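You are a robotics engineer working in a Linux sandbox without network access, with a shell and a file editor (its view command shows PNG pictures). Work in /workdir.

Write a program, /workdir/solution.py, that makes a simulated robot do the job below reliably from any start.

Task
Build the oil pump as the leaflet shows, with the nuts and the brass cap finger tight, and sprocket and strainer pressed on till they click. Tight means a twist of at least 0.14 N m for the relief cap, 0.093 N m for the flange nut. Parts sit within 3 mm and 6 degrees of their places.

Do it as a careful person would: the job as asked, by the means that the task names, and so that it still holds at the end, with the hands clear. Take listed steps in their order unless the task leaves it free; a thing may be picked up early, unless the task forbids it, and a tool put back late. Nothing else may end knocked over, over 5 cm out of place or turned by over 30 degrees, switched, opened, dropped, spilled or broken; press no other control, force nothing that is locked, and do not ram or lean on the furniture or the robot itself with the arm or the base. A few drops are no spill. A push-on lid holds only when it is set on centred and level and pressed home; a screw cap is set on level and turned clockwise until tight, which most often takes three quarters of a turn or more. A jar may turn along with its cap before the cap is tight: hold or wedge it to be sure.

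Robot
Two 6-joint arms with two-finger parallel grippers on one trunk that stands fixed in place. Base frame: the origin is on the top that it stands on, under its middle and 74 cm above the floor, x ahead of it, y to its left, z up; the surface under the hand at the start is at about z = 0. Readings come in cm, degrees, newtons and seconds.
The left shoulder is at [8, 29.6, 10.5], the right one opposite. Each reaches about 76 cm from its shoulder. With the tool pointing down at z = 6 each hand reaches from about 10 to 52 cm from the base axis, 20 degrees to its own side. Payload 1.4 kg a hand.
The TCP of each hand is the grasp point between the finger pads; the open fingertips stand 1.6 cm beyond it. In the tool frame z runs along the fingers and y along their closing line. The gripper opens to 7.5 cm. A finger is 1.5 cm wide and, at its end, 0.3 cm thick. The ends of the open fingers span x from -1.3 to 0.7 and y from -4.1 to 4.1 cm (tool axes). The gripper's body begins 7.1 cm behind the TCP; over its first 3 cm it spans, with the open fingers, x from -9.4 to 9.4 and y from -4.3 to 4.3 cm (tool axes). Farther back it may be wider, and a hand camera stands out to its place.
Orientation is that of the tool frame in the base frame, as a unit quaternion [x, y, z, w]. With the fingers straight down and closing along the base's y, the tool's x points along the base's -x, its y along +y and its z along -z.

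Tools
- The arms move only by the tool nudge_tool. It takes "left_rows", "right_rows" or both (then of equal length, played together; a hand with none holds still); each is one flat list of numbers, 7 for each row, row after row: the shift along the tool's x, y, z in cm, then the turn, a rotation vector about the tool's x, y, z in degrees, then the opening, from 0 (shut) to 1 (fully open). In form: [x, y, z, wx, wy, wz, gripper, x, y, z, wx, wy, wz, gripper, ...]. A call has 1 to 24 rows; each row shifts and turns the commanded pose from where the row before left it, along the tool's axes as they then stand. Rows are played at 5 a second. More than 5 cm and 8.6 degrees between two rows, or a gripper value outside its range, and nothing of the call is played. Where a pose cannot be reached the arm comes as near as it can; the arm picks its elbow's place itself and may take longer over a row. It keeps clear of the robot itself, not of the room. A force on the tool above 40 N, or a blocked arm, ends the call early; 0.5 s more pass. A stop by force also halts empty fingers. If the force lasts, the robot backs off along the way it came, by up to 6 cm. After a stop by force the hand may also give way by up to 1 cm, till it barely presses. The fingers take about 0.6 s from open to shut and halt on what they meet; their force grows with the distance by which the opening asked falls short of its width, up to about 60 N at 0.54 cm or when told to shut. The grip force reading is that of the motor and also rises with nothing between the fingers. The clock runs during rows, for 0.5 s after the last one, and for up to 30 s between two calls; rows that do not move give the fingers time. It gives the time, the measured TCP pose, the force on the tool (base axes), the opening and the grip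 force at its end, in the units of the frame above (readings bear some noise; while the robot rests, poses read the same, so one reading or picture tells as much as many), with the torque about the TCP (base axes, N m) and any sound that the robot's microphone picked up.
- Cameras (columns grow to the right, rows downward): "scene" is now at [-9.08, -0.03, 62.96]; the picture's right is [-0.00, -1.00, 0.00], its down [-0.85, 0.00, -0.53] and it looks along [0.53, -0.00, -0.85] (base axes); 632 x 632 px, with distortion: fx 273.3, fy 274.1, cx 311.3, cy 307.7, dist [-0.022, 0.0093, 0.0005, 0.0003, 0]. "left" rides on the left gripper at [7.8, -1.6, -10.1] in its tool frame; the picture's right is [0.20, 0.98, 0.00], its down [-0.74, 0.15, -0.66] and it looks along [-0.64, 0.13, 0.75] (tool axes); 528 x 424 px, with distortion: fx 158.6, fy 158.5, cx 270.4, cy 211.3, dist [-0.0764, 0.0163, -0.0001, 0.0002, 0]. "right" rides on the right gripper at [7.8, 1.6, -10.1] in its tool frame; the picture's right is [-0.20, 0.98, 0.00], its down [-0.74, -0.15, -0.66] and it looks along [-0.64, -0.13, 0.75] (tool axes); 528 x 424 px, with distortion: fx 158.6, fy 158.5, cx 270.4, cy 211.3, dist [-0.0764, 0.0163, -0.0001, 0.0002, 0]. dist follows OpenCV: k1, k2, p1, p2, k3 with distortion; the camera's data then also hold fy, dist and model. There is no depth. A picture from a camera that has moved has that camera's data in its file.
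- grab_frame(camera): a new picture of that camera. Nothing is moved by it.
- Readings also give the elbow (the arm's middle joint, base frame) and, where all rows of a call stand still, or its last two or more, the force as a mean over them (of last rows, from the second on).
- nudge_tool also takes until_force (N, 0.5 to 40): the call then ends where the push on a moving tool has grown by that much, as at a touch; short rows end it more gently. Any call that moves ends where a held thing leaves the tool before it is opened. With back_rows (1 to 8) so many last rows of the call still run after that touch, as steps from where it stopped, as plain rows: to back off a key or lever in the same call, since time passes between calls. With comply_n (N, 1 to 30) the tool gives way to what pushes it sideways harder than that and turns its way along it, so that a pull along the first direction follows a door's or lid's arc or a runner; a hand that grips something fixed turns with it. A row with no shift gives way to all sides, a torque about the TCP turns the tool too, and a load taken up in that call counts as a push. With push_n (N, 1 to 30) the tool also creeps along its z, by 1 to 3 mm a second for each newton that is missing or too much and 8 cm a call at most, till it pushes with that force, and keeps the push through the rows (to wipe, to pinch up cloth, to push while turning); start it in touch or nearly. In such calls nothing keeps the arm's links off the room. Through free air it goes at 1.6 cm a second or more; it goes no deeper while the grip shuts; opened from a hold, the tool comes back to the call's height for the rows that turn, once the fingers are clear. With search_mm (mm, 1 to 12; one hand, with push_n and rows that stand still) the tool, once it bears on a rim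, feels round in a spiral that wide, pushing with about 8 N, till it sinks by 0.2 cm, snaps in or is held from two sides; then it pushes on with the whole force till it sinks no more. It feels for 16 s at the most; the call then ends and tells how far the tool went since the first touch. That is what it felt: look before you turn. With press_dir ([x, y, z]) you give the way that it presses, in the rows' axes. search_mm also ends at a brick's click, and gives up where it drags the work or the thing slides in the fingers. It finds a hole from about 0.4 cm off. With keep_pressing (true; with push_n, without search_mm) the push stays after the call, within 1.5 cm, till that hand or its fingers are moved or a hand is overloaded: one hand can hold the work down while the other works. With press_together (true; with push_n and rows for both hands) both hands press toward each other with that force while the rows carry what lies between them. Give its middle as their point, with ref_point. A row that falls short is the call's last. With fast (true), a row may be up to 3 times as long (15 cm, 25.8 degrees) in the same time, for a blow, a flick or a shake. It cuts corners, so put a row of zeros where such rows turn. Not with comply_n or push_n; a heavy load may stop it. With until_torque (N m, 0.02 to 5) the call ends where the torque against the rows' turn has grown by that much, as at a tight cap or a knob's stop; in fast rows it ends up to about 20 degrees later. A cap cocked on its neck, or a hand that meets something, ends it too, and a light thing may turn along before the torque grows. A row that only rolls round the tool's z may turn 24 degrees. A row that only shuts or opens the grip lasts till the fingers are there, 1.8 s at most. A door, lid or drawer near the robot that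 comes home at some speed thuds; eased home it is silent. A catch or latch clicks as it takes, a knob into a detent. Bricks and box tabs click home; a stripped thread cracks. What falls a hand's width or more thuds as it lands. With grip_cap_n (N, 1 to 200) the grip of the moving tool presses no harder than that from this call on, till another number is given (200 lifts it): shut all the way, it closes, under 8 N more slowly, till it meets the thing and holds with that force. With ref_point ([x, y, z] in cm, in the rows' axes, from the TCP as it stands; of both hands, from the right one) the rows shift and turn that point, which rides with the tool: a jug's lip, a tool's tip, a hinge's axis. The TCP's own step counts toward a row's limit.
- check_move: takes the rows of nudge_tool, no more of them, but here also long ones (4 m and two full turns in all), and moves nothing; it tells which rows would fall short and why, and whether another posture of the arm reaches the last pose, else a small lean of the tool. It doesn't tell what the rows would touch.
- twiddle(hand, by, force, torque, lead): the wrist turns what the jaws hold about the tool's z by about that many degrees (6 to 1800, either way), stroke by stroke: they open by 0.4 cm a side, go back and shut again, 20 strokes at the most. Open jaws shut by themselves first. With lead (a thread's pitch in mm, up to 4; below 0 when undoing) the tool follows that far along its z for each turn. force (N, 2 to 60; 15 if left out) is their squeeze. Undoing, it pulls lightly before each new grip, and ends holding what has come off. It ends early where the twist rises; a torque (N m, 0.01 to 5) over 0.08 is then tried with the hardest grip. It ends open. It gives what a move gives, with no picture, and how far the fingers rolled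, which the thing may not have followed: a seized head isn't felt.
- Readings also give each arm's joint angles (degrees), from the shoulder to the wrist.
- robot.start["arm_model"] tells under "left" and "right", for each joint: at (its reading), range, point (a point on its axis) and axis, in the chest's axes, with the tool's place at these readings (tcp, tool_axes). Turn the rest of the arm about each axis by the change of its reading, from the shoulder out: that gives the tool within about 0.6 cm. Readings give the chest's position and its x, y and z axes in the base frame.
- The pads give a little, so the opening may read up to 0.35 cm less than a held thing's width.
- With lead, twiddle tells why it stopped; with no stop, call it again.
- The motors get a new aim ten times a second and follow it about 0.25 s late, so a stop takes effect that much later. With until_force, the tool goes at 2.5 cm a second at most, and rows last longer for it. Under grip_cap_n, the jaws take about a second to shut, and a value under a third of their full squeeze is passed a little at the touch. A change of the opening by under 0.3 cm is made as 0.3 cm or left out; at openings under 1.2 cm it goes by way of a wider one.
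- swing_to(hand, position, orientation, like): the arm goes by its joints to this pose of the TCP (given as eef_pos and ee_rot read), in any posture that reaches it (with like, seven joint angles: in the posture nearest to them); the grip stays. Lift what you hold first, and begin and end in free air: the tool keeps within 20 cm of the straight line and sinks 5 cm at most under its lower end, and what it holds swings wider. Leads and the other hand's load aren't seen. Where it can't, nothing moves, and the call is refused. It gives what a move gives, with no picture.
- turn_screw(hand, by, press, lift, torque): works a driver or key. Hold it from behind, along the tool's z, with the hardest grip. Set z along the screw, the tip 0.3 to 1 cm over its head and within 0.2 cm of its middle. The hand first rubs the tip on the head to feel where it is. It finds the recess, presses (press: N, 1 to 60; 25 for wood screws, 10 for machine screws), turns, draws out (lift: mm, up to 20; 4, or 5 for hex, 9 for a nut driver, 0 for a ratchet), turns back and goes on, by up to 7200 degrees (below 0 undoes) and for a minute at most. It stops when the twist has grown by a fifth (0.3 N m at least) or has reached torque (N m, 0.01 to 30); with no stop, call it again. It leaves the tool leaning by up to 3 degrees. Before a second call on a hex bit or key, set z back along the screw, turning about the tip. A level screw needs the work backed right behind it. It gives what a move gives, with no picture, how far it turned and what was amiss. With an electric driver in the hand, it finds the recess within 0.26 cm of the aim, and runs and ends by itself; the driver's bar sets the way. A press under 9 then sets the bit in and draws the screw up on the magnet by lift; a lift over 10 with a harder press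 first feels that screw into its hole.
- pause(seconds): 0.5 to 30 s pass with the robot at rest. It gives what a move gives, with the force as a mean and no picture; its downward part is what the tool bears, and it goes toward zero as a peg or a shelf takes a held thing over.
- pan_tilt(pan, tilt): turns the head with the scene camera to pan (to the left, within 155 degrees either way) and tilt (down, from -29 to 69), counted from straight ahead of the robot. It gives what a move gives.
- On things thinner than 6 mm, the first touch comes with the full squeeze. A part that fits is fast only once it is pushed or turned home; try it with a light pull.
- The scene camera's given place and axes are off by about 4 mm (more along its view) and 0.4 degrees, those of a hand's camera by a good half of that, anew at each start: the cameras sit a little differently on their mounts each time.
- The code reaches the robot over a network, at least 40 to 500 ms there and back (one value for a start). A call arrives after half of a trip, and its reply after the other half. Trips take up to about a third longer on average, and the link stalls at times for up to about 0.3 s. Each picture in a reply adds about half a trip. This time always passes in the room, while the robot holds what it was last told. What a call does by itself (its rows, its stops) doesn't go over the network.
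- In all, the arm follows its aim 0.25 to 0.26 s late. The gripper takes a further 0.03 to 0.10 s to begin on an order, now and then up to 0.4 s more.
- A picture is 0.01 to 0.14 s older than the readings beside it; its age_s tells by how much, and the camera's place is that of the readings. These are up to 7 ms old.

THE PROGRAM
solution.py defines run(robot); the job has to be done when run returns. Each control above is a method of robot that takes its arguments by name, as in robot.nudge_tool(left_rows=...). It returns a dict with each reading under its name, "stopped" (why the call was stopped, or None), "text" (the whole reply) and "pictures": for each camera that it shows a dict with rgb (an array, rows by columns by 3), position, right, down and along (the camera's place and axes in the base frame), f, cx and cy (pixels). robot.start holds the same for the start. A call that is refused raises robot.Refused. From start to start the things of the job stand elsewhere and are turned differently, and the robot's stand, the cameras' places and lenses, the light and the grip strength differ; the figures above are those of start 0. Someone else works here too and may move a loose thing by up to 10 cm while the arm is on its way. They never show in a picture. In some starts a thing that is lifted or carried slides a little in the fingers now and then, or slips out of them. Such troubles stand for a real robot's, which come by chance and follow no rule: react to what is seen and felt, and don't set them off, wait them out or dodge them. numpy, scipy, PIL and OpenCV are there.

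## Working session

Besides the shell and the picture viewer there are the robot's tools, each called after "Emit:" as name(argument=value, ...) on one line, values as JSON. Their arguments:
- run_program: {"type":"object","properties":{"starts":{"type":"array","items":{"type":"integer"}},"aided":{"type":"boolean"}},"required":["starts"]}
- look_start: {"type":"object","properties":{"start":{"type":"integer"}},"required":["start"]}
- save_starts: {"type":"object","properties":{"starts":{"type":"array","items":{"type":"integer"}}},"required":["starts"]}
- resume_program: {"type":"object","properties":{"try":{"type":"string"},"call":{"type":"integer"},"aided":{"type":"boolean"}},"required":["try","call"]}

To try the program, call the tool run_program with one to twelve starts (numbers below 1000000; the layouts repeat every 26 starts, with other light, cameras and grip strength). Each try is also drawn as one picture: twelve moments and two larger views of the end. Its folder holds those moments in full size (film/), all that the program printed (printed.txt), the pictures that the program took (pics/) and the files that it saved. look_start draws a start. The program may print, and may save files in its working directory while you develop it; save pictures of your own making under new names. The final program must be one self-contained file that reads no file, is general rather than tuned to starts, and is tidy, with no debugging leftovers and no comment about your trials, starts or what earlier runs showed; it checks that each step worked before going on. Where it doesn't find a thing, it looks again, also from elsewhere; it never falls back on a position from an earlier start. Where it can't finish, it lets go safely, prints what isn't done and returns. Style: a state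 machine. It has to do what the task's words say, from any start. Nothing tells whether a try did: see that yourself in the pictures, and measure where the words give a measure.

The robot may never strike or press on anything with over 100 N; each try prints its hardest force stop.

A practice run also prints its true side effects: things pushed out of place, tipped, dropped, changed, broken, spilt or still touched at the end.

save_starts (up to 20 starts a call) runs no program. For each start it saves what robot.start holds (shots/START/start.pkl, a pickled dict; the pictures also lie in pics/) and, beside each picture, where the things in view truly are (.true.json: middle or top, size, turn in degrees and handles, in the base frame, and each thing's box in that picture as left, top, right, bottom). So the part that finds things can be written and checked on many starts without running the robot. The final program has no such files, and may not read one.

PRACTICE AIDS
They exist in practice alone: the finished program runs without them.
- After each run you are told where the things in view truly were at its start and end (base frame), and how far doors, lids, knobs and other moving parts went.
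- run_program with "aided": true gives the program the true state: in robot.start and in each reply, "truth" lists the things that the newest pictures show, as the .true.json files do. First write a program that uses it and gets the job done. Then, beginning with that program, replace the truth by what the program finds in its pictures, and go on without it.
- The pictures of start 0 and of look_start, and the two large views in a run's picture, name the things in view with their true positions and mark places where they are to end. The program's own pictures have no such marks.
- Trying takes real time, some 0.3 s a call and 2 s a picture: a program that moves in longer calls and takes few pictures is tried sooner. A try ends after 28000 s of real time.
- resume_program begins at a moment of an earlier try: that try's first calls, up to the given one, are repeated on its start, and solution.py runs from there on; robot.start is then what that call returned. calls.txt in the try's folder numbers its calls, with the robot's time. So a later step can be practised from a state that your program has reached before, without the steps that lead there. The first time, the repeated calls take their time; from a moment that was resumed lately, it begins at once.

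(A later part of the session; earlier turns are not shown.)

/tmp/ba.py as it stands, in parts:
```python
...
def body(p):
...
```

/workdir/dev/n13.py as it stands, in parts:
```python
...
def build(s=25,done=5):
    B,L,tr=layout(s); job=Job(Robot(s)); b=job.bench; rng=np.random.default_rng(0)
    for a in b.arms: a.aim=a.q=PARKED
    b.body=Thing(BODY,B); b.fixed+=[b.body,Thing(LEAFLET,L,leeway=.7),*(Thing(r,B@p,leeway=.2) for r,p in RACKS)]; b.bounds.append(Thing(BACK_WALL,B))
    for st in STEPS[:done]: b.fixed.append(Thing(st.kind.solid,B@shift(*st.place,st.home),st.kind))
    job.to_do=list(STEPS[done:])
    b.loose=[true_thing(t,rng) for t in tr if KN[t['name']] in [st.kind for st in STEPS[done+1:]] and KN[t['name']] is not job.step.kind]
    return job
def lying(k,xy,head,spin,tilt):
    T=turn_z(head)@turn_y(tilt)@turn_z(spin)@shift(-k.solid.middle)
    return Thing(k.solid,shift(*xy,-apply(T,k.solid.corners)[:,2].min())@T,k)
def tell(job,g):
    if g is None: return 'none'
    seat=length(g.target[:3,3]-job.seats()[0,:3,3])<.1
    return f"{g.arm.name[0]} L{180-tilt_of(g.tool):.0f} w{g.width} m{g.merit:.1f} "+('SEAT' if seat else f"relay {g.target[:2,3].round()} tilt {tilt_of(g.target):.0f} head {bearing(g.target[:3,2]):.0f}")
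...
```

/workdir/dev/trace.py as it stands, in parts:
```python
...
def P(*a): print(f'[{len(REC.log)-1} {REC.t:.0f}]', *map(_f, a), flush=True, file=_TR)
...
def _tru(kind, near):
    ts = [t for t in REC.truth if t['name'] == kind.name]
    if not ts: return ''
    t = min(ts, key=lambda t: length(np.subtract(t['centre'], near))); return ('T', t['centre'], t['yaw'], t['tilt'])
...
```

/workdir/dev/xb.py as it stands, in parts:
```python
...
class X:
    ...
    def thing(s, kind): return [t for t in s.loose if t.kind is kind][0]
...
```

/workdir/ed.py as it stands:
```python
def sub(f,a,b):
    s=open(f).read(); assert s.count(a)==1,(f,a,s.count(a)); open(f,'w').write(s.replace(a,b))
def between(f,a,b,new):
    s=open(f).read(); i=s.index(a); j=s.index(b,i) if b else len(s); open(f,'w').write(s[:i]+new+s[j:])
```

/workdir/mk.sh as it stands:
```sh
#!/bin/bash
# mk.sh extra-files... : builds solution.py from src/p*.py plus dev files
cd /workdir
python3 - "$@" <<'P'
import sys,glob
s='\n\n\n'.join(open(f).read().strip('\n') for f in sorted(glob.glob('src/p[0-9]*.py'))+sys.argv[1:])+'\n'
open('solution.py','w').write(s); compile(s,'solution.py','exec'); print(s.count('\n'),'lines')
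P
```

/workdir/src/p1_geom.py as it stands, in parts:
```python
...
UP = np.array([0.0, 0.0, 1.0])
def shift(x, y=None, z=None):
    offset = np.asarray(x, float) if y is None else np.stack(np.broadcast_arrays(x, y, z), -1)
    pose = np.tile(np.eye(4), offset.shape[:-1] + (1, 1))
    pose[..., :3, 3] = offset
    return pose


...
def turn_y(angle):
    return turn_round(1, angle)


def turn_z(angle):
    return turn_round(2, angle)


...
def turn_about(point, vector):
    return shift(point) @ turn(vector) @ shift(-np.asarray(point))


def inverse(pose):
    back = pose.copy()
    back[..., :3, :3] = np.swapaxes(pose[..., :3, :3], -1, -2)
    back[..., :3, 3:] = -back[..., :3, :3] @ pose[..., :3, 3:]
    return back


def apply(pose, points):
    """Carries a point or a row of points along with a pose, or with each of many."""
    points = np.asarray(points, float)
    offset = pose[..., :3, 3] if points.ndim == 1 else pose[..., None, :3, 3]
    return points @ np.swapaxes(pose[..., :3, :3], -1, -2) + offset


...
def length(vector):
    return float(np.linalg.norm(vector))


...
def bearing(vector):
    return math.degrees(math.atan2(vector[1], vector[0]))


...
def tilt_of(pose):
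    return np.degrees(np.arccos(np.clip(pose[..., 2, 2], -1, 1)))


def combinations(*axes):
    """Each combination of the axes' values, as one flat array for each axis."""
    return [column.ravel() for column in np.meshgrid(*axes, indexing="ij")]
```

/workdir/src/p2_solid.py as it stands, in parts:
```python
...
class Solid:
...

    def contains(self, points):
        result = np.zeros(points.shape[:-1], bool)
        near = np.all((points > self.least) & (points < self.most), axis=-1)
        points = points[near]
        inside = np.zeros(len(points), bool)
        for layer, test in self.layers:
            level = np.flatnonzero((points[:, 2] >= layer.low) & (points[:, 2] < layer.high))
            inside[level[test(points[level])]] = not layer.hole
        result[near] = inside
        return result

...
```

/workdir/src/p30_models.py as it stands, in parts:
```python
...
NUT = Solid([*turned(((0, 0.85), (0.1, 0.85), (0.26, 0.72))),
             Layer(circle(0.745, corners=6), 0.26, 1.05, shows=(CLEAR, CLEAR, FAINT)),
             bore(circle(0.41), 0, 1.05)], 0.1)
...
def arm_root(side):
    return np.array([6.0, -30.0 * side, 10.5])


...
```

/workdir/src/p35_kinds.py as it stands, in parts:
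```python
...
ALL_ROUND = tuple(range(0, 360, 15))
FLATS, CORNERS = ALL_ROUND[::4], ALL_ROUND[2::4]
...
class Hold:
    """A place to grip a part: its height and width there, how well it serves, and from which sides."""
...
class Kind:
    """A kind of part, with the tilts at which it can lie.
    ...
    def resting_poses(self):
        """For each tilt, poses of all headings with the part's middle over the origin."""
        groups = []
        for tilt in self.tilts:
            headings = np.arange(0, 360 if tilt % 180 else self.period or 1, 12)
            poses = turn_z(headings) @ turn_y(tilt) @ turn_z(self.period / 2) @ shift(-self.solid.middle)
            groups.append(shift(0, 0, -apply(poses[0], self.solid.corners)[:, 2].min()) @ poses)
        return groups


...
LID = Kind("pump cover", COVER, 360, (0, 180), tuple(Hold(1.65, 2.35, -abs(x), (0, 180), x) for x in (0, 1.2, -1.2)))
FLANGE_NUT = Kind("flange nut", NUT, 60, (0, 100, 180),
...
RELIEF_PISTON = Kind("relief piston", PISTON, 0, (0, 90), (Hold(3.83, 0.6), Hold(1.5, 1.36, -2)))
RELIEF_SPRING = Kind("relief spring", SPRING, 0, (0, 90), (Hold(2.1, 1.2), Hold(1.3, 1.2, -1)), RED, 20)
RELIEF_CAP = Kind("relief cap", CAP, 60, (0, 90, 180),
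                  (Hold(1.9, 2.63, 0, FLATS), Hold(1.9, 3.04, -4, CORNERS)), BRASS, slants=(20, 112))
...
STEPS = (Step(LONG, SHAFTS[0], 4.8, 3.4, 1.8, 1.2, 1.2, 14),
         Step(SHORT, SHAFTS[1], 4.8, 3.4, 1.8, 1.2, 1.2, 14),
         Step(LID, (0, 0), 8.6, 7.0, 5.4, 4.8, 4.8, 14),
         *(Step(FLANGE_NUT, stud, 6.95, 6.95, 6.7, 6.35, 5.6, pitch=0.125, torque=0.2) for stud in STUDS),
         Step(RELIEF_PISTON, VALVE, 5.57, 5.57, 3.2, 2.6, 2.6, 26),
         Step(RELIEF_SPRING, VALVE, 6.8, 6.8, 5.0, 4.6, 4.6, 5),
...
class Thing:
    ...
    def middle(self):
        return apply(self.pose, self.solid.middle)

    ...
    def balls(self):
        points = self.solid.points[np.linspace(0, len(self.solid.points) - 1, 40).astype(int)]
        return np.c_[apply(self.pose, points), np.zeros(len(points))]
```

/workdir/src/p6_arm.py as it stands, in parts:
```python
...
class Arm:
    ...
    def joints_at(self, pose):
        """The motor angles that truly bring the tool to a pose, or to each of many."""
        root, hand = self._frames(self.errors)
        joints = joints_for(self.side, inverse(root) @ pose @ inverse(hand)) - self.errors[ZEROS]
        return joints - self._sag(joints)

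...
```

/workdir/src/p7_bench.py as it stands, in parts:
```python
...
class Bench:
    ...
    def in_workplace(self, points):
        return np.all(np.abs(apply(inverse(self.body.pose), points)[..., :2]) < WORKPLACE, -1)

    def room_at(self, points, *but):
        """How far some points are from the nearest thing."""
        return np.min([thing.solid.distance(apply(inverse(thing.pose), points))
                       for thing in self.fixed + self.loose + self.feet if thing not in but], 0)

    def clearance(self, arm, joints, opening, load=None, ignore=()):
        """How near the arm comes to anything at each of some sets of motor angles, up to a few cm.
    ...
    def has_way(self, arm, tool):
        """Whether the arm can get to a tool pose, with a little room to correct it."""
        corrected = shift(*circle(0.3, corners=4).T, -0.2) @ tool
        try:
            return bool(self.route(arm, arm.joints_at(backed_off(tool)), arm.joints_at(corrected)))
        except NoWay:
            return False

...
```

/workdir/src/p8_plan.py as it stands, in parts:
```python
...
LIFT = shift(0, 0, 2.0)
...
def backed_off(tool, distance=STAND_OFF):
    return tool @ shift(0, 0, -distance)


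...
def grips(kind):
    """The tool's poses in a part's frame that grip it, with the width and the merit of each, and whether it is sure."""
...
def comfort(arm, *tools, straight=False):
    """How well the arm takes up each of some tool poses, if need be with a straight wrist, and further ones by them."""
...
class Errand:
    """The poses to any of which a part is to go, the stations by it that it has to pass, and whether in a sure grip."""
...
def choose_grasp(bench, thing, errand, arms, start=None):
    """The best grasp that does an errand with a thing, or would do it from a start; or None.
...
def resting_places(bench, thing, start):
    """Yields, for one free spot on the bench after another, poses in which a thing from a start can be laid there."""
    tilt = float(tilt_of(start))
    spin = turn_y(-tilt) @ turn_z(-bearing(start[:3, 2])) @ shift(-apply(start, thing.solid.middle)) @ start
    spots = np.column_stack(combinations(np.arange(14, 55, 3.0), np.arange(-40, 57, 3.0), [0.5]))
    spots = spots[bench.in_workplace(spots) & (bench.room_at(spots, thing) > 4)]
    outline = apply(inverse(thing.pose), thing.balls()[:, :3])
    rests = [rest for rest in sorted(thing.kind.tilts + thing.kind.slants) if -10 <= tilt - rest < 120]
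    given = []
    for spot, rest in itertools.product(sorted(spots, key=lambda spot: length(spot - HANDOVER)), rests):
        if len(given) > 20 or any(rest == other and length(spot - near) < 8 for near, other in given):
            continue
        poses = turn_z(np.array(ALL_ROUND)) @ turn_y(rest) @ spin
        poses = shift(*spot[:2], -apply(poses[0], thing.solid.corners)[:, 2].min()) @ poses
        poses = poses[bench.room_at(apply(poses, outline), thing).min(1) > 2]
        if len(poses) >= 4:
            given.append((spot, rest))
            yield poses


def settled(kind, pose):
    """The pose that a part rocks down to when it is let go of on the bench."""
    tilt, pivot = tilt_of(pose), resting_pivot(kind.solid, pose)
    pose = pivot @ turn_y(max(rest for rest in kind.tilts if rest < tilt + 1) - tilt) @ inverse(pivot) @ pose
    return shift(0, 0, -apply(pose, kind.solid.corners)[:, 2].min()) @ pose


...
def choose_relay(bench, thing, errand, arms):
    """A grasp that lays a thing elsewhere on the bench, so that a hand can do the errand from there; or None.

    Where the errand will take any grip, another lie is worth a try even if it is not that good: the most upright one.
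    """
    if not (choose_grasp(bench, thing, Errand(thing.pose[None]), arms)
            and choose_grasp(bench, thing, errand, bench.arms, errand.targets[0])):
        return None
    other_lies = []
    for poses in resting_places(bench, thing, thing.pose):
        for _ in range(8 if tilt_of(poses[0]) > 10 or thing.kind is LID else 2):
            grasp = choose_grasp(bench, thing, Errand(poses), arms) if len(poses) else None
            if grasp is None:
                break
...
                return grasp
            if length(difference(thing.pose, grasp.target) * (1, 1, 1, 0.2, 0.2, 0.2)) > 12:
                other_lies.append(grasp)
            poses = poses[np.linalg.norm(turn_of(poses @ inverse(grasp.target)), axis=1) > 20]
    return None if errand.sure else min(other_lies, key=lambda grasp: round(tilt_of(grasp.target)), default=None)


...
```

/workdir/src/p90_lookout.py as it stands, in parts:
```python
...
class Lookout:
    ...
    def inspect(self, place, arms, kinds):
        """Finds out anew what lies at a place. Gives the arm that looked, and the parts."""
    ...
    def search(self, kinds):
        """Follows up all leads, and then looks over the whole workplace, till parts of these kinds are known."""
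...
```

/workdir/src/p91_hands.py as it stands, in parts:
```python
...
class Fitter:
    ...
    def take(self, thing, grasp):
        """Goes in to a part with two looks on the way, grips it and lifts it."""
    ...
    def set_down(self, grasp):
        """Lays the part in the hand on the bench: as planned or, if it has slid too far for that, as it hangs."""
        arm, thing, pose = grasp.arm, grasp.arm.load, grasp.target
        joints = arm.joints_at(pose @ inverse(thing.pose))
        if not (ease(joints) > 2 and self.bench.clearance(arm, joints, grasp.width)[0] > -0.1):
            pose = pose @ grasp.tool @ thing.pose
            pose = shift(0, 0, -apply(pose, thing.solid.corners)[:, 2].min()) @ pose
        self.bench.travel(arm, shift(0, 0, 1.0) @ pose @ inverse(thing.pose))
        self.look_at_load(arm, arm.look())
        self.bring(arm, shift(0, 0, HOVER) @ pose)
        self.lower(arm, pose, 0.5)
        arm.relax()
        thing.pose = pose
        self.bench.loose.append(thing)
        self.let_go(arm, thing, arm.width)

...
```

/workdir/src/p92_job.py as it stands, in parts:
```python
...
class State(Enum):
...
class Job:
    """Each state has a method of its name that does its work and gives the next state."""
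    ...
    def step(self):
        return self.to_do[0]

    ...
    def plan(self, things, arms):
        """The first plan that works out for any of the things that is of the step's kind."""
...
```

```bash
cd /workdir && python3 - <<'E'
from ed import *
K='src/p35_kinds.py'; P='src/p8_plan.py'; H='src/p91_hands.py'; S='src/p2_solid.py'
sub(S,'''    def contains(self, points):''','''    def on_bench(self, pose):
        """A pose, or each of many, raised or lowered till the solid touches the bench."""
        return shift(0, 0, -apply(pose, self.corners)[..., 2].min(-1)) @ pose

    def contains(self, points):''')
sub(K,"groups.append(shift(0, 0, -apply(poses[0], self.solid.corners)[:, 2].min()) @ poses)","groups.append(self.solid.on_bench(poses))")
sub(H,'''            pose = pose @ grasp.tool @ thing.pose
            pose = shift(0, 0, -apply(pose, thing.solid.corners)[:, 2].min()) @ pose
''','''            pose = thing.solid.on_bench(pose @ grasp.tool @ thing.pose)
''')
sub(P,'''        poses = turn_z(np.array(ALL_ROUND)) @ turn_y(rest) @ spin
        poses = shift(*spot[:2], -apply(poses[0], thing.solid.corners)[:, 2].min()) @ poses
''','''        poses = shift(*spot[:2], 0) @ turn_z(np.array(ALL_ROUND)) @ thing.solid.on_bench(turn_y(rest) @ spin)
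''')
sub(P,'''    pose = pivot @ turn_y(max(rest for rest in kind.tilts if rest < tilt + 1) - tilt) @ inverse(pivot) @ pose
    return shift(0, 0, -apply(pose, kind.solid.corners)[:, 2].min()) @ pose
''','''    rest = max(rest for rest in kind.tilts if rest < tilt + 1)
    return kind.solid.on_bench(pivot @ turn_y(rest - tilt) @ inverse(pivot) @ pose)


def can_be_raised(bench, thing, start):
    """Whether a hand could take a thing from a start and lay it down more upright."""
    return any(choose_grasp(bench, thing, Errand(poses), bench.arms, start)
               for poses in itertools.islice(resting_places(bench, thing, start), 3)
               if tilt_of(poses[0]) < tilt_of(start) - 20)
''')
sub(P,'''    Where the errand will take any grip, another lie is worth a try even if it is not that good: the most upright one.
''','''    Where the errand will take any grip, another lie is worth a try even if it is not that good: the most upright
    one, and rather one from which the thing can be raised further.
''')
sub(P,'''    return None if errand.sure else min(other_lies, key=lambda grasp: round(tilt_of(grasp.target)), default=None)
''','''    other_lies = [] if errand.sure else sorted(other_lies, key=lambda grasp: round(tilt_of(grasp.target)))[:8]
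    return max(other_lies, default=None,
               key=lambda grasp: can_be_raised(bench, thing, settled(thing.kind, grasp.target)))
''')
E
cat > dev/n14.py <<'E'
"""Counts the relays needed for lying and flipped nuts and caps."""
import sys; sys.path.insert(0,'/workdir/dev')
from n13 import *
def one(s):
    rng=np.random.default_rng(s+100*int(sys.argv[1])); out=[]
    for done,tilt in ((3,100),(4,100),(5,100),(5,180),(8,90),(8,180)):
        job=build(s,done); b=job.bench; k=job.step.kind
        while True:
            t=lying(k,b.body.middle[:2]+rng.normal(size=2)*12,rng.uniform(0,360),rng.choice([0,30]) if k is FLANGE_NUT else 30,tilt)
            if b.room_at(t.balls()[:,:3]).min()>1 and b.in_workplace(t.middle) and min(length(t.middle-arm_root(x)) for x in (1,-1))<58 and apply(inverse(b.fixed[2].pose),t.middle)[1]<0: break
        b.loose.append(t); seq=[]; t0=time.time(); xy=t.middle[:2].round()
        for b.setbacks in range(1,8):
            _,g=job.plan([t],b.arms); w=tell(job,g)
            if g is None: seq.append('none'); 
            elif 'SEAT' in w: seq.append(f'S{180-tilt_of(g.tool):.0f}'); break
            else: seq.append(f'{tilt_of(g.target):.0f}'); t.pose=settled(k,g.target); t.pose=turn_about(t.middle,rng.normal()*8*UP)@t.pose
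        out.append(f"{k.name[-3:]}{tilt}:{'>'.join(seq)}"+(f'@{xy}' if len(seq)>4 else ''))
    return f'{s} '+'  '.join(out)
if __name__=='__main__':
    from multiprocessing import Pool
    for r in Pool(2).imap(one,[int(x) for x in sys.argv[2:]] or range(26)): print(r,flush=True)
E
time timeout 570 python3 dev/n14.py 0
```

```text
0 nut100:100>38>S8  nut100:100>38>S22  nut100:100>38>S8  nut180:none>none>none>none>none>none>none@[ 29. -10.]  cap90:20>S8  cap180:112>20>S8
1 nut100:none>none>none>none>none>none>none@[55.  4.]  nut100:100>38>S15  nut100:38>S8  nut180:none>none>none>none>none>none>none@[29. 15.]  cap90:90>20>S8  cap180:180>112>20>S8
2 nut100:38>S15  nut100:100>38>S22  nut100:100>100>38>S15  nut180:none>none>none>none>none>none>none@[44. 20.]  cap90:90>20>S15  cap180:112>20>S15
3 nut100:38>S8  nut100:38>S15  nut100:100>38>S8  nut180:none>none>none>none>none>none>none@[23. -1.]  cap90:20>S8  cap180:112>20>S8
4 nut100:38>S8  nut100:100>38>S8  nut100:38>S0  nut180:none>none>none>none>none>none>none@[17. 33.]  cap90:20>S8  cap180:112>20>S8
5 nut100:38>S8  nut100:38>S15  nut100:38>S8  nut180:none>none>none>none>none>none>none@[36. -9.]  cap90:90>20>S8  cap180:112>20>S8
6 nut100:38>S15  nut100:100>38>S8  nut100:100>38>S8  nut180:none>none>none>none>none>none>none@[32. -5.]  cap90:20>S8  cap180:180>112>20>S15
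7 nut100:100>100>38>S15  nut100:38>S8  nut100:100>38>S8  nut180:none>none>none>none>none>none>none@[ 53. -26.]  cap90:20>S8  cap180:112>20>S8
8 nut100:38>S8  nut100:38>S15  nut100:38>S8  nut180:none>none>none>none>none>none>none@[59. 22.]  cap90:20>S8  cap180:112>20>S8
9 nut100:38>S15  nut100:38>S15  nut100:38>S8  nut180:none>none>none>none>none>none>none@[ 28. -29.]  cap90:90>90>20>S15  cap180:112>20>S8
10 nut100:38>S15  nut100:38>S15  nut100:38>S8  nut180:none>none>none>none>none>none>none@[ 39. -29.]  cap90:90>90>20>S8  cap180:112>20>S8
11 nut100:38>S8  nut100:38>S8  nut100:100>38>S0  nut180:none>none>none>none>none>none>none@[32. 52.]  cap90:90>20>S0  cap180:180>112>20>S8
12 nut100:38>S8  nut100:100>38>S22  nut100:100>38>S15  nut180:none>none>none>none>none>none>none@[50. -4.]  cap90:90>90>90>20>S15@[51.  2.]  cap180:180>112>90>20>S15@[51. -3.]
13 nut100:38>S0  nut100:38>S8  nut100:100>100>38>S0  nut180:none>none>none>none>none>none>none@[18. 25.]  cap90:90>20>S8  cap180:112>20>S0
14 nut100:100>38>S0  nut100:100>38>S8  nut100:100>38>S0  nut180:none>none>none>none>none>none>none@[22. 54.]  cap90:90>20>S0  cap180:112>20>S8
15 nut100:38>S8  nut100:38>S8  nut100:100>38>S8  nut180:none>none>none>none>none>none>none@[30. 29.]  cap90:20>S8  cap180:112>20>S8
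16 nut100:100>100>38>S15  nut100:100>38>S8  nut100:38>S8  nut180:none>none>none>none>none>none>none@[20.  7.]  cap90:90>90>20>S15  cap180:180>112>20>S15
17 nut100:100>100>38>S15  nut100:38>S15  nut100:100>38>S15  nut180:none>none>none>none>none>none>none@[53. 17.]  cap90:20>S15  cap180:112>20>S8
18 nut100:38>S8  nut100:38>S8  nut100:100>38>S0  nut180:none>none>none>none>none>none>none@[35. 61.]  cap90:90>20>S8  cap180:180>112>20>S8
19 nut100:38>S8  nut100:38>S8  nut100:100>38>S15  nut180:none>none>none>none>none>none>none@[39. 21.]  cap90:20>S8  cap180:112>20>S8
real	9m30.013s
user	0m0.324s
sys	0m0.055s
```

```bash
cd /workdir && python3 - <<'E'
from ed import *
K='src/p35_kinds.py'
sub(K,'''FLANGE_NUT = Kind("flange nut", NUT, 60, (0, 100, 180),
                  (Hold(0.98, 1.29, 0, FLATS), Hold(0.98, 1.49, -4, CORNERS)), BRASS, 40, slants=(38, 115))''',
'''FLANGE_NUT = Kind("flange nut", NUT, 60, (0, 100, 180),
                  (Hold(0.98, 1.29, 0, FLATS), Hold(0.98, 1.49, -4, CORNERS), Hold(0.05, 1.7, -6, FLATS)),
                  BRASS, 40, slants=(38, 115))''')
E
sed -i 's/((3,100),(4,100),(5,100),(5,180),(8,90),(8,180))/((3,180),(5,180))/' dev/n14.py; time timeout 570 python3 dev/n14.py 1 0 2 4 6 8 10 12 14 16 18 20 22 24 25
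cat > dev/topple.py <<'E'
_search0 = Job.search
def _tip(j, thing, slant, rnd):
    b = j.bench
    spin = turn_y(-tilt_of(thing.pose)) @ turn_z(-bearing(thing.pose[:3, 2])) @ shift(-thing.middle) @ thing.pose
    spins = [spin] if tilt_of(thing.pose) > 20 else [turn_z(a) @ shift(-thing.solid.middle) for a in range(0, 360, 30)]
    for _ in range(25):
        spot = np.array([rnd.uniform(18, 48), rnd.uniform(-30, 35), .5])
        if b.room_at(spot[None], thing)[0] < 4.5 or not b.in_workplace(spot): continue
        poses = np.concatenate([shift(*spot[:2], 0) @ turn_z(np.array(ALL_ROUND)) @ thing.solid.on_bench(turn_y(slant) @ s) for s in spins[:2]])
        for arm in b.arms: arm.shunned = []
        grasp = choose_grasp(b, thing, Errand(poses), b.arms)
        if not grasp: continue
        arm, parts = j.lookout.inspect(thing.middle, [grasp.arm], [thing.kind])
        thing = parts[0]
        grasp = choose_grasp(b, thing, Errand(poses), [arm])
        if grasp and b.has_way(grasp.arm, thing.pose @ grasp.tool): break
    else:
        P('CANNOT TIP', thing.kind.name, slant); return thing
    j.grasp, j.thing, j.taken_from = grasp, thing, thing.pose
    j.fitter.take(thing, grasp); j.fitter.set_down(grasp)
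    arm, parts = j.lookout.inspect(thing.middle, [grasp.arm], [thing.kind])
    P('TIPPED', slant, _tru(thing.kind, thing.middle))
    return parts[0]
def _topple(j):
    Job.search = _search0
    b, rnd = j.bench, np.random.default_rng(int(abs(j.bench.arms[0].errors[0]) * 1e6))
    j.lookout.search([s.kind for s in STEPS])
    j.to_do = [*STEPS[2:6], STEPS[8]]
    for thing in [t for t in b.loose if t.kind in (FLANGE_NUT, RELIEF_CAP)]:
        thing = _tip(j, thing, 70 if thing.kind is FLANGE_NUT else 58, rnd)
        if rnd.random() < .45 and 60 < tilt_of(thing.pose) < 120: _tip(j, thing, 150, rnd)
    return State.SEARCH
Job.search = _topple
E
./mk.sh dev/trace.py dev/topple.py; cat tr bad
```

```text
0 nut180:115>38>S8  nut180:180>115>38>S15
2 nut180:180>115>38>S15  nut180:180>180>180>180>180>180>180@[38. 18.]
4 nut180:180>115>38>S15  nut180:180>180>180>180>180>180>180@[56. 33.]
2695 lines
#!/bin/bash
# tr RUN FROM TO [exclude-regex]
awk -F'[][ ]' -v a=$2 -v b=$3 '$2>=a && $2<=b' /workdir/runs/$1/trace.txt | grep -Ev "${4:-^$}|== (SEARCH|INSPECT|RECOVER)|(left|right) \[\]$" | sed -E 's/\.0([], ])/\1/g; s/, /,/g; s/ +/ /g; s/^\[([0-9]+) [0-9]+\]/\1/; s/(shaft gear|relief |flange |pump |drive |oil )//g; s/SETBACK Setback//; s/([[,( -])0\./\1./g'"; s/'//g" | cut -c1-${W:-170}
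#!/bin/bash
cd /workdir; for d in runs/$1_start*; do r=$(basename $d); echo "-- $r"; W=${W:-170} ./tr $r 0 9000 | grep '!!\|STOP\|SHORT\|REFUSED\|Traceback\|SLIDE\|REGRIP\|BARRED' | grep -v "STOP stopped" | head -${N:-10}; done
real	9m30.014s
user	0m0.387s
sys	0m0.048s
```

```bash
cd /workdir && cat > dev/n15.py <<'E'
import sys; sys.path.insert(0,'/workdir/dev')
from n13 import *
job=build(2,5); b=job.bench
for k,tilts in ((FLANGE_NUT,(180,122,115,100,45,38,0)),(RELIEF_CAP,(180,112,90,20))):
  tools,widths,merits,sure=grips(k)
  for tilt in tilts:
    for xy in ((23,-3),(40,-30)):
      out={}
      for head in range(0,360,15):
        t=lying(k,xy,head,0,tilt); picks=t.pose@tools; b.loose=[]; keep=b.fixed; b.fixed=b.fixed[:2]; b.bounds=b.bounds[:1]
        for a in b.arms:
            ok=np.flatnonzero(np.isfinite(comfort(a,picks,backed_off(picks),LIFT@picks))&(picks[:,2,2]<-.3)&(np.abs(picks[:,2,1])<.1))
            for w in np.unique(widths):
                o=ok[widths[ok]==w]
                if len(o)==0: continue
                o=o[b.clearance(a,a.joints_at(picks[o]),w+.6)>.05]
                out.setdefault(w,[]).extend(np.degrees(np.arcsin(picks[o,2,0])).round())
      print(k.name,tilt,xy,{float(w):(min(v),max(v)) for w,v in out.items() if v})
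E
python3 dev/n15.py | sed 's/np.float64//g'
```

```text
flange nut 180 (23, -3) {1.7: ((-45.0), (30.0))}
flange nut 180 (40, -30) {1.7: ((-45.0), (30.0))}
flange nut 122 (23, -3) {1.29: ((-6.0), (24.0)), 1.7: ((-47.0), (32.0))}
flange nut 122 (40, -30) {1.29: ((-6.0), (24.0)), 1.7: ((-47.0), (32.0))}
flange nut 115 (23, -3) {1.29: ((-13.0), (25.0)), 1.7: ((-50.0), (32.0))}
flange nut 115 (40, -30) {1.29: ((-13.0), (25.0)), 1.7: ((-50.0), (32.0))}
flange nut 100 (23, -3) {1.29: ((-48.0), (25.0)), 1.7: ((-48.0), (32.0))}
flange nut 100 (40, -30) {1.29: ((-48.0), (25.0)), 1.7: ((-48.0), (32.0))}
flange nut 45 (23, -3) {1.29: ((-45.0), (30.0)), 1.7: ((-45.0), (30.0))}
flange nut 45 (40, -30) {1.29: ((-45.0), (30.0)), 1.7: ((-45.0), (30.0))}
flange nut 38 (23, -3) {1.29: ((-46.0), (30.0)), 1.7: ((-1.0), (30.0))}
flange nut 38 (40, -30) {1.29: ((-46.0), (30.0)), 1.7: ((-1.0), (30.0))}
flange nut 0 (23, -3) {1.29: ((-45.0), (30.0)), 1.49: ((-45.0), (30.0))}
flange nut 0 (40, -30) {1.29: ((-45.0), (30.0)), 1.49: ((-45.0), (30.0))}
relief cap 180 (23, -3) {2.63: ((-45.0), (30.0)), 3.04: ((-45.0), (30.0))}
relief cap 180 (40, -30) {2.63: ((-45.0), (30.0)), 3.04: ((-45.0), (30.0))}
relief cap 112 (23, -3) {2.63: ((-52.0), (37.0))}
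relief cap 112 (40, -30) {2.63: ((-52.0), (37.0))}
relief cap 90 (23, -3) {2.63: ((-45.0), (30.0))}
relief cap 90 (40, -30) {2.63: ((-45.0), (30.0))}
relief cap 20 (23, -3) {2.63: ((-55.0), (35.0))}
relief cap 20 (40, -30) {2.63: ((-55.0), (35.0))}
```

```bash
cd /workdir && cat > dev/n16.py <<'E'
import sys; sys.path.insert(0,'/workdir/dev')
from n13 import *
job=build(2,5); b=job.bench; k=FLANGE_NUT
t=lying(k,(38,18),10,0,180); b.loose.append(t)
for it in range(2):
  for poses in resting_places(b,t,t.pose):
    t0=time.time(); g=choose_grasp(b,t,Errand(poses),b.arms); print(poses[0][:2,3].round(),round(tilt_of(poses[0])),len(poses),tell(job,g),round(bearing(poses[0][2,:3])),round(time.time()-t0,2))
    if g and tilt_of(g.target)>170 and 'first' not in dir(): first=g
  t.pose=settled(k,first.target)
E
python3 dev/n16.py
```

```text
[25. -1.] 100 24 none 180 0.17
[26. -1.] 115 24 l L165 w1.7 m-16.2 relay [26. -1.] tilt 115 head -60 180 0.09
[26. -1.] 180 24 r L142 w1.7 m-14.0 relay [26. -1.] tilt 180 head 0 180 0.1
[19.  5.] 100 24 none 180 0.07
[20.  5.] 115 24 l L165 w1.7 m-19.8 relay [20.  5.] tilt 115 head -90 180 0.1
[20.  5.] 180 24 r L142 w1.7 m-14.1 relay [20.  5.] tilt 180 head 0 180 0.1
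[16. -4.] 100 24 none 180 0.07
[17. -4.] 115 24 l L165 w1.7 m-16.2 relay [17. -4.] tilt 115 head -75 180 0.08
[17. -4.] 180 24 l L135 w1.7 m-14.1 relay [17. -4.] tilt 180 head -15 180 0.1
[ 37. -13.] 100 24 none 180 0.08
[ 38. -13.] 115 24 l L165 w1.7 m-16.4 relay [ 38. -13.] tilt 115 head -60 180 0.08
[ 38. -13.] 180 24 r L142 w1.7 m-13.9 relay [ 38. -13.] tilt 180 head -30 180 0.09
[34. 17.] 100 24 none 180 0.07
[35. 17.] 115 24 l L165 w1.7 m-16.9 relay [35. 17.] tilt 115 head -30 180 0.09
[35. 17.] 180 24 r L142 w1.7 m-13.9 relay [35. 17.] tilt 180 head 0 180 0.09
[16. 14.] 100 24 none 180 0.07
[17. 14.] 115 24 l L165 w1.7 m-25.6 relay [17. 14.] tilt 115 head -105 180 0.08
[17. 14.] 180 24 r L135 w1.7 m-13.7 relay [17. 14.] tilt 180 head 15 180 0.1
[ 31. -19.] 100 24 none 180 0.08
[ 32. -19.] 115 24 l L165 w1.7 m-16.7 relay [ 32. -19.] tilt 115 head -75 180 0.08
[ 32. -19.] 180 24 l L135 w1.7 m-14.6 relay [ 32. -19.] tilt 180 head -15 180 0.09
[25. -1.] 100 24 none 180 0.1
[26. -1.] 115 24 none 180 0.14
[26. -1.] 180 24 l L135 w1.7 m-13.0 relay [26. -1.] tilt 180 head 0 180 0.12
[19.  5.] 100 24 none 180 0.1
[20.  5.] 115 24 none 180 0.13
[20.  5.] 180 24 r L135 w1.7 m-13.3 relay [20.  5.] tilt 180 head 15 180 0.14
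[16. -4.] 100 24 none 180 0.1
[17. -4.] 115 24 none 180 0.13
[17. -4.] 180 24 l L135 w1.7 m-13.0 relay [17. -4.] tilt 180 head -15 180 0.13
[ 37. -13.] 100 24 none 180 0.11
[ 38. -13.] 115 24 none 180 0.14
[ 38. -13.] 180 24 l L135 w1.7 m-13.2 relay [ 38. -13.] tilt 180 head 0 180 0.13
[34. 17.] 100 24 none 180 0.12
[35. 17.] 115 24 none 180 0.14
[35. 17.] 180 24 l L135 w1.7 m-13.2 relay [35. 17.] tilt 180 head 30 180 0.12
[16. 14.] 100 24 none 180 0.12
[17. 14.] 115 24 none 180 0.14
[17. 14.] 180 24 r L135 w1.7 m-12.9 relay [17. 14.] tilt 180 head 15 180 0.13
[ 31. -19.] 100 24 none 180 0.12
[ 32. -19.] 115 24 none 180 0.13
[ 32. -19.] 180 24 l L135 w1.7 m-13.6 relay [ 32. -19.] tilt 180 head -15 180 0.13
```

```bash
cd /workdir && python3 - <<'E'
from ed import *
P='src/p8_plan.py'
sub(P,'''    spin = turn_y(-tilt) @ turn_z(-bearing(start[:3, 2])) @ shift(-apply(start, thing.solid.middle)) @ start
''','''    headings, spins = combinations(ALL_ROUND, FLATS if tilt > 160 else [180 - bearing(start[2, :3])])
''')
sub(P,'''        poses = shift(*spot[:2], 0) @ turn_z(np.array(ALL_ROUND)) @ thing.solid.on_bench(turn_y(rest) @ spin)
''','''        lies = turn_z(headings) @ turn_y(rest) @ turn_z(spins) @ shift(-thing.solid.middle)
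        poses = thing.solid.on_bench(shift(spot) @ lies)
''')
E
sed -n '/^def resting_places/,/^def touch_points/p' src/p8_plan.py; sed -n '/^def bearing/,/^def /p;/^def combinations/,/^def /p' src/p1_geom.py; time timeout 570 python3 dev/n14.py 1 0 2 4 6 8 10 12 14 16 18 20 22 24 25
```

```text
def resting_places(bench, thing, start):
    """Yields, for one free spot on the bench after another, poses in which a thing from a start can be laid there."""
    tilt = float(tilt_of(start))
    headings, spins = combinations(ALL_ROUND, FLATS if tilt > 160 else [180 - bearing(start[2, :3])])
    spots = np.column_stack(combinations(np.arange(14, 55, 3.0), np.arange(-40, 57, 3.0), [0.5]))
    spots = spots[bench.in_workplace(spots) & (bench.room_at(spots, thing) > 4)]
    outline = apply(inverse(thing.pose), thing.balls()[:, :3])
    rests = [rest for rest in sorted(thing.kind.tilts + thing.kind.slants) if -10 <= tilt - rest < 120]
    given = []
    for spot, rest in itertools.product(sorted(spots, key=lambda spot: length(spot - HANDOVER)), rests):
        if len(given) > 20 or any(rest == other and length(spot - near) < 8 for near, other in given):
            continue
        lies = turn_z(headings) @ turn_y(rest) @ turn_z(spins) @ shift(-thing.solid.middle)
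        poses = thing.solid.on_bench(shift(spot) @ lies)
        poses = poses[bench.room_at(apply(poses, outline), thing).min(1) > 2]
        if len(poses) >= 4:
            given.append((spot, rest))
            yield poses


def settled(kind, pose):
    """The pose that a part rocks down to when it is let go of on the bench."""
    tilt, pivot = tilt_of(pose), resting_pivot(kind.solid, pose)
    rest = max(rest for rest in kind.tilts if rest < tilt + 1)
    return kind.solid.on_bench(pivot @ turn_y(rest - tilt) @ inverse(pivot) @ pose)


def can_be_raised(bench, thing, start):
    """Whether a hand could take a thing from a start and lay it down more upright."""
    return any(choose_grasp(bench, thing, Errand(poses), bench.arms, start)
               for poses in itertools.islice(resting_places(bench, thing, start), 3)
               if tilt_of(poses[0]) < tilt_of(start) - 20)


def choose_place(bench, grasp, start):
    """Where the part in the hand, which was taken from a start, can be laid on the bench."""
    arm, thing = grasp.arm, grasp.arm.load
    for poses in resting_places(bench, thing, start):
        tools = poses @ grasp.tool
        merits = comfort(arm, tools, LIFT @ tools, backed_off(tools))
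        best = next((k for k in np.argsort(-merits)[:np.isfinite(merits).sum()]
                     if free_opening(bench, arm, tools[k], grasp.width, thing)), None)
        if best is not None and bench.has_way(arm, LIFT @ tools[best]):
            return poses[best]
    return start


def choose_relay(bench, thing, errand, arms):
    """A grasp that lays a thing elsewhere on the bench, so that a hand can do the errand from there; or None.

    Where the errand will take any grip, another lie is worth a try even if it is not that good: the most upright
    one, and rather one from which the thing can be raised further.
    """
    if not (choose_grasp(bench, thing, Errand(thing.pose[None]), arms)
            and choose_grasp(bench, thing, errand, bench.arms, errand.targets[0])):
        return None
    other_lies = []
    for poses in resting_places(bench, thing, thing.pose):
        for _ in range(8 if tilt_of(poses[0]) > 10 or thing.kind is LID else 2):
            grasp = choose_grasp(bench, thing, Errand(poses), arms) if len(poses) else None
            if grasp is None:
                break
            if choose_grasp(bench, thing, errand, bench.arms, settled(thing.kind, grasp.target)):
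                return grasp
            if length(difference(thing.pose, grasp.target) * (1, 1, 1, 0.2, 0.2, 0.2)) > 12:
                other_lies.append(grasp)
            poses = poses[np.linalg.norm(turn_of(poses @ inverse(grasp.target)), axis=1) > 20]
    other_lies = [] if errand.sure else sorted(other_lies, key=lambda grasp: round(tilt_of(grasp.target)))[:8]
    return max(other_lies, default=None,
               key=lambda grasp: can_be_raised(bench, thing, settled(thing.kind, grasp.target)))


def touch_points(thing):
def bearing(vector):
    return math.degrees(math.atan2(vector[1], vector[0]))


def turn_between(a, b):
def combinations(*axes):
    """Each combination of the axes' values, as one flat array for each axis."""
    return [column.ravel() for column in np.meshgrid(*axes, indexing="ij")]
0 nut180:115>38>S15  nut180:115>38>S8
2 nut180:115>38>S15  nut180:115>38>S22
4 nut180:115>38>S15  nut180:115>38>S0
6 nut180:115>38>S22  nut180:115>38>S8
8 nut180:115>38>S30  nut180:115>38>S8
10 nut180:115>38>S15  nut180:115>38>S8
12 nut180:115>38>S30  nut180:115>38>S15
14 nut180:115>38>S0  nut180:115>38>S0
16 nut180:115>38>S8  nut180:115>38>S8
18 nut180:115>38>S8  nut180:115>38>S8
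20 nut180:115>38>S30  nut180:115>38>S15
22 nut180:115>38>S15  nut180:115>38>S15
real	9m30.012s
user	0m0.342s
sys	0m0.039s
```

```bash
cd /workdir && ./mk.sh dev/trace.py dev/topple.py
```

```text
2696 lines
```

Emit:
run_program(starts=[1013,157,160,163,166,169], aided=true)

```text
start 1013: the program ran to its end; ended at 1401 s after 1201 calls; force stops 0; side effects: none; picture: runs/037_start1013/film.png
truly, at the start (base frame, cm): long shaft gear middle [45.0, 26.0, 3.7], turned -137.0 degrees; short shaft gear middle [55.2, 33.6, 2.4], turned 79.0 degrees; pump cover middle [72.5, 7.7, 1.1], turned -176.0 degrees; relief piston middle [20.8, 10.0, 2.1], turned 172.0 degrees; relief spring middle [24.6, -8.6, 1.3], turned 19.0 degrees; flange nut middle [0.9, -13.4, 0.6], turned -166.0 degrees; flange nut middle [39.9, -12.0, 0.6], turned 18.0 degrees; flange nut middle [43.6, -9.0, 0.6], turned -27.0 degrees; relief cap middle [30.1, 13.7, 1.5], turned -53.0 degrees; drive sprocket middle [62.2, 38.8, 0.7], turned -133.0 degrees; oil strainer middle [45.7, -3.0, 2.1], turned 145.0 degrees; leaflet middle [52.4, -20.6, 13.3], turned -133.0 degrees; engine oil bottle middle [19.8, -62.2, 10.2], turned -134.0 degrees
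truly, at the end (base frame, cm): long shaft gear middle [45.0, 26.0, 3.7], turned -137.0 degrees; short shaft gear middle [55.2, 33.6, 2.4], turned 79.0 degrees; pump cover middle [38.9, 5.0, 5.9], turned -135.0 degrees; relief piston middle [20.8, 10.0, 2.1], turned 172.0 degrees; relief spring middle [24.6, -8.6, 1.3], turned 19.0 degrees; flange nut middle [39.0, 0.1, 6.2], turned 95.0 degrees; flange nut middle [34.0, 5.0, 6.2], turned -15.0 degrees; flange nut middle [41.9, 7.9, 6.2], turned 25.0 degrees; relief cap middle [33.1, -0.8, 6.3], turned -150.0 degrees; drive sprocket middle [62.2, 38.8, 0.7], turned -133.0 degrees; oil strainer middle [45.7, -3.0, 2.1], turned 145.0 degrees; leaflet middle [52.4, -20.6, 13.3], turned -133.0 degrees; engine oil bottle middle [19.8, -62.2, 10.2], turned -134.0 degrees
The pump is built.

start 157: the program ran to its end; ended at 2650 s after 1843 calls; force stops 0; side effects: none; picture: runs/037_start157/film.png
truly, at the start (base frame, cm): long shaft gear middle [44.3, 28.4, 3.7], turned 141.0 degrees; short shaft gear middle [43.7, 39.7, 2.4], turned -168.0 degrees; pump cover middle [31.3, 22.6, 1.1], turned 113.0 degrees; relief piston middle [30.6, 10.3, 2.1], turned 84.0 degrees; relief spring middle [43.4, 1.3, 1.3], turned -78.0 degrees; flange nut middle [28.1, -21.4, 0.6], turned 66.0 degrees; flange nut middle [30.8, -0.9, 0.6], turned 85.0 degrees; flange nut middle [44.4, -4.9, 0.6], turned 163.0 degrees; relief cap middle [34.3, -17.4, 1.5], turned 73.0 degrees; drive sprocket middle [65.4, 39.5, 0.7], turned -50.0 degrees; oil strainer middle [60.5, 9.9, 1.6], turned -29.0 degrees; engine oil bottle middle [30.4, -51.6, 10.2], turned -134.0 degrees; leaflet middle [62.9, -12.3, 13.3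], turned -128.0 degrees
truly, at the end (base frame, cm): long shaft gear middle [49.9, 16.0, 4.9], turned 122.0 degrees; short shaft gear middle [47.6, 13.7, 3.6], turned -158.0 degrees; pump cover middle [49.5, 15.6, 5.9], turned -136.0 degrees; flange nut middle [49.6, 10.7, 6.2], turned 99.0 degrees; flange nut middle [52.5, 18.5, 6.2], turned 107.0 degrees; flange nut middle [44.6, 15.6, 6.2], turned 136.0 degrees; relief cap middle [43.7, 9.8, 6.3], turned 90.0 degrees; drive sprocket middle [49.9, 16.0, 7.8], turned -70.0 degrees; oil strainer middle [54.7, 12.3, 7.0], turned 69.0 degrees; engine oil bottle middle [30.4, -51.6, 10.2], turned -134.0 degrees
Setback in SEARCH: a move of the left arm fell short
Setback in TAKE: the short shaft gear is no longer where it was seen
Setback in INSPECT: there is no short shaft gear to be gripped where it was seen
The pump is built.

start 160: the program ran to its end; ended at 1214 s after 1075 calls; force stops 0; side effects: none; picture: runs/037_start160/film.png
truly, at the start (base frame, cm): long shaft gear middle [49.5, 51.1, 3.7], turned 104.0 degrees; short shaft gear middle [19.5, 37.4, 2.4], turned 118.0 degrees; pump cover middle [32.2, 61.7, 1.1], turned -41.0 degrees; relief piston middle [32.4, 1.5, 2.1], turned 100.0 degrees; relief spring middle [29.0, 9.2, 1.3], turned 85.0 degrees; flange nut middle [22.5, 29.4, 0.6], turned -74.0 degrees; flange nut middle [56.7, 24.9, 0.6], turned -127.0 degrees; flange nut middle [50.7, 14.3, 0.6], turned 132.0 degrees; relief cap middle [17.8, 9.5, 1.5], turned 90.0 degrees; drive sprocket middle [41.6, 49.1, 0.8], turned -122.0 degrees; oil strainer middle [53.1, 39.9, 1.6], turned -26.0 degrees; engine oil bottle middle [73.0, -25.0, 10.2], turned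 -89.0 degrees
truly, at the end (base frame, cm): long shaft gear middle [49.5, 51.1, 3.7], turned 104.0 degrees; short shaft gear middle [19.5, 37.4, 2.4], turned 118.0 degrees; pump cover middle [39.0, 36.1, 5.9], turned -90.0 degrees; relief piston middle [32.4, 1.5, 2.1], turned 100.0 degrees; relief spring middle [29.0, 9.2, 1.3], turned 85.0 degrees; flange nut middle [35.5, 32.6, 6.2], turned 120.0 degrees; flange nut middle [42.5, 32.6, 6.2], turned -177.0 degrees; relief cap middle [39.0, 27.8, 6.3], turned -79.0 degrees; drive sprocket middle [41.6, 49.1, 0.8], turned -122.0 degrees; oil strainer middle [53.1, 39.9, 1.6], turned -26.0 degrees
The pump is built.

start 163: the program ran to its end; ended at 1327 s after 1155 calls; force stops 0; side effects: none; picture: runs/037_start163/film.png
truly, at the start (base frame, cm): long shaft gear middle [20.2, 9.7, 3.7], turned 51.0 degrees; short shaft gear middle [52.6, -11.7, 2.4], turned -82.0 degrees; pump cover middle [51.2, 27.6, 1.1], turned -139.0 degrees; relief piston middle [35.2, -29.4, 2.1], turned 64.0 degrees; relief spring middle [23.5, -34.7, 1.3], turned -104.0 degrees; flange nut middle [16.0, -5.4, 0.6], turned -59.0 degrees; flange nut middle [41.4, -30.3, 0.6], turned -43.0 degrees; flange nut middle [26.4, -17.4, 0.6], turned -87.0 degrees; relief cap middle [42.4, -55.7, 1.5], turned -29.0 degrees; drive sprocket middle [34.0, 10.9, 0.7], turned 101.0 degrees; oil strainer middle [32.1, 23.0, 1.6], turned -12.0 degrees; leaflet middle [67.1, -12.1, 13.3], turned -89.0 degrees; white grease can middle [73.0, 47.0, 9.7], turned -89.0 degrees; white grease can cap middle [73.0, 47.0, 18.7], turned -89.0 degrees
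truly, at the end (base frame, cm): long shaft gear middle [20.2, 9.7, 3.7], turned 51.0 degrees; short shaft gear middle [52.6, -11.7, 2.4], turned -82.0 degrees; pump cover middle [38.9, -14.0, 5.9], turned -90.0 degrees; relief piston middle [35.2, -29.4, 2.1], turned 64.0 degrees; relief spring middle [23.5, -34.7, 1.3], turned -104.0 degrees; flange nut middle [39.0, -9.8, 6.2], turned -83.0 degrees; flange nut middle [35.5, -17.4, 6.2], turned 124.0 degrees; flange nut middle [42.5, -17.4, 6.2], turned 64.0 degrees; relief cap middle [39.0, -22.2, 6.3], turned 16.0 degrees; drive sprocket middle [34.0, 10.9, 0.7], turned 101.0 degrees; oil strainer middle [32.1, 23.0, 1.6], turned -12.0 degrees
The pump is built.

start 166: the program ran to its end; ended at 1918 s after 1329 calls; force stops 0; side effects: none; picture: runs/037_start166/film.png
truly, at the start (base frame, cm): long shaft gear middle [30.6, 0.8, 3.7], turned 60.0 degrees; short shaft gear middle [35.8, 22.2, 1.8], turned 88.0 degrees; pump cover middle [27.1, 12.7, 1.1], turned -179.0 degrees; relief piston middle [48.4, -41.9, 2.1], turned -59.0 degrees; relief spring middle [41.0, -20.8, 1.3], turned 171.0 degrees; flange nut middle [29.6, -21.1, 0.6], turned 173.0 degrees; flange nut middle [50.3, -37.0, 0.6], turned 166.0 degrees; flange nut middle [47.2, -21.8, 0.6], turned 111.0 degrees; relief cap middle [22.3, -22.6, 1.5], turned 29.0 degrees; drive sprocket middle [50.0, 20.8, 0.7], turned 136.0 degrees; oil strainer middle [37.3, 37.0, 1.6], turned 105.0 degrees; leaflet middle [70.0, 1.4, 13.3], turned -86.0 degrees; white grease can middle [73.0, 57.0, 9.7], turned -89.0 degrees; white grease can cap middle [73.0, 57.0, 18.7], turned -89.0 degrees
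truly, at the end (base frame, cm): long shaft gear middle [30.6, 0.8, 3.7], turned 60.0 degrees; short shaft gear middle [35.8, 22.2, 1.8], turned 88.0 degrees; pump cover middle [38.9, -4.0, 5.9], turned -90.0 degrees; relief piston middle [48.4, -41.9, 2.1], turned -59.0 degrees; relief spring middle [41.0, -20.8, 1.3], turned 171.0 degrees; flange nut middle [35.5, -7.4, 6.2], turned -59.0 degrees; flange nut middle [42.5, -7.4, 6.2], turned 16.0 degrees; flange nut middle [39.0, 0.2, 6.2], turned 139.0 degrees; relief cap middle [39.0, -12.2, 6.3], turned 11.0 degrees; drive sprocket middle [50.0, 20.8, 0.7], turned 136.0 degrees; oil strainer middle [37.3, 37.0, 1.6], turned 105.0 degrees
Setback in TAKE: stopped in row 1 (left hand): the held thing left the tool; the commanded pose is now the measured one
Setback in INSPECT: there is no flange nut to be gripped where it was seen
Setback in INSPECT: there is no flange nut to be gripped where it was seen
Setback in INSPECT: there is no flange nut to be gripped where it was seen
Setback in SET_DOWN: stopped in row 21 (right hand): the held thing left the tool; the commanded pose is now the measured one
The pump is built.

start 169: the program ran to its end; ended at 2128 s after 1488 calls; force stops 0; side effects: none; picture: runs/037_start169/film.png
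truly, at the start (base frame, cm): long shaft gear middle [24.5, 80.4, 3.7], turned 78.0 degrees; pump cover middle [10.9, 49.8, 1.1], turned 39.0 degrees; relief piston middle [4.7, 16.4, 2.1], turned 151.0 degrees; relief spring middle [16.2, 13.7, 1.3], turned 177.0 degrees; flange nut middle [17.9, 29.1, 0.6], turned 14.0 degrees; flange nut middle [26.2, 14.2, 0.6], turned 108.0 degrees; flange nut middle [24.9, 6.0, 0.6], turned 101.0 degrees; relief cap middle [20.1, 0.5, 1.5], turned -42.0 degrees; drive sprocket middle [21.9, 69.6, 0.7], turned -104.0 degrees; oil strainer middle [9.2, 64.2, 1.6], turned 35.0 degrees; leaflet middle [49.8, 50.4, 13.3], turned -77.0 degrees; engine oil bottle middle [63.0, -20.0, 10.2], turned -89.0 degrees
truly, at the end (base frame, cm): long shaft gear middle [24.5, 80.4, 3.7], turned 78.0 degrees; short shaft gear middle [14.6, 38.5, 2.4], turned 128.0 degrees; pump cover middle [29.1, 41.0, 5.9], turned -90.0 degrees; relief piston middle [4.7, 16.4, 2.1], turned 151.0 degrees; relief spring middle [16.2, 13.7, 1.3], turned 177.0 degrees; flange nut middle [32.5, 37.6, 6.2], turned 77.0 degrees; flange nut middle [25.5, 37.6, 6.2], turned -164.0 degrees; flange nut middle [29.0, 45.2, 6.2], turned 154.0 degrees; relief cap middle [29.5, -0.5, 1.5], turned 91.0 degrees; drive sprocket middle [21.9, 69.6, 0.7], turned -104.0 degrees; oil strainer middle [9.2, 64.2, 1.6], turned 35.0 degrees; leaflet middle [49.8, 50.4, 13.3], turned -77.0 degrees
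Setback in SEARCH: the flange nut is no longer where it was seen
Setback in INSPECT: there is no flange nut to be gripped where it was seen
Setback in INSPECT: there is no flange nut to be gripped where it was seen
Setback in INSPECT: there is no flange nut to be gripped where it was seen
Not done: relief cap
```

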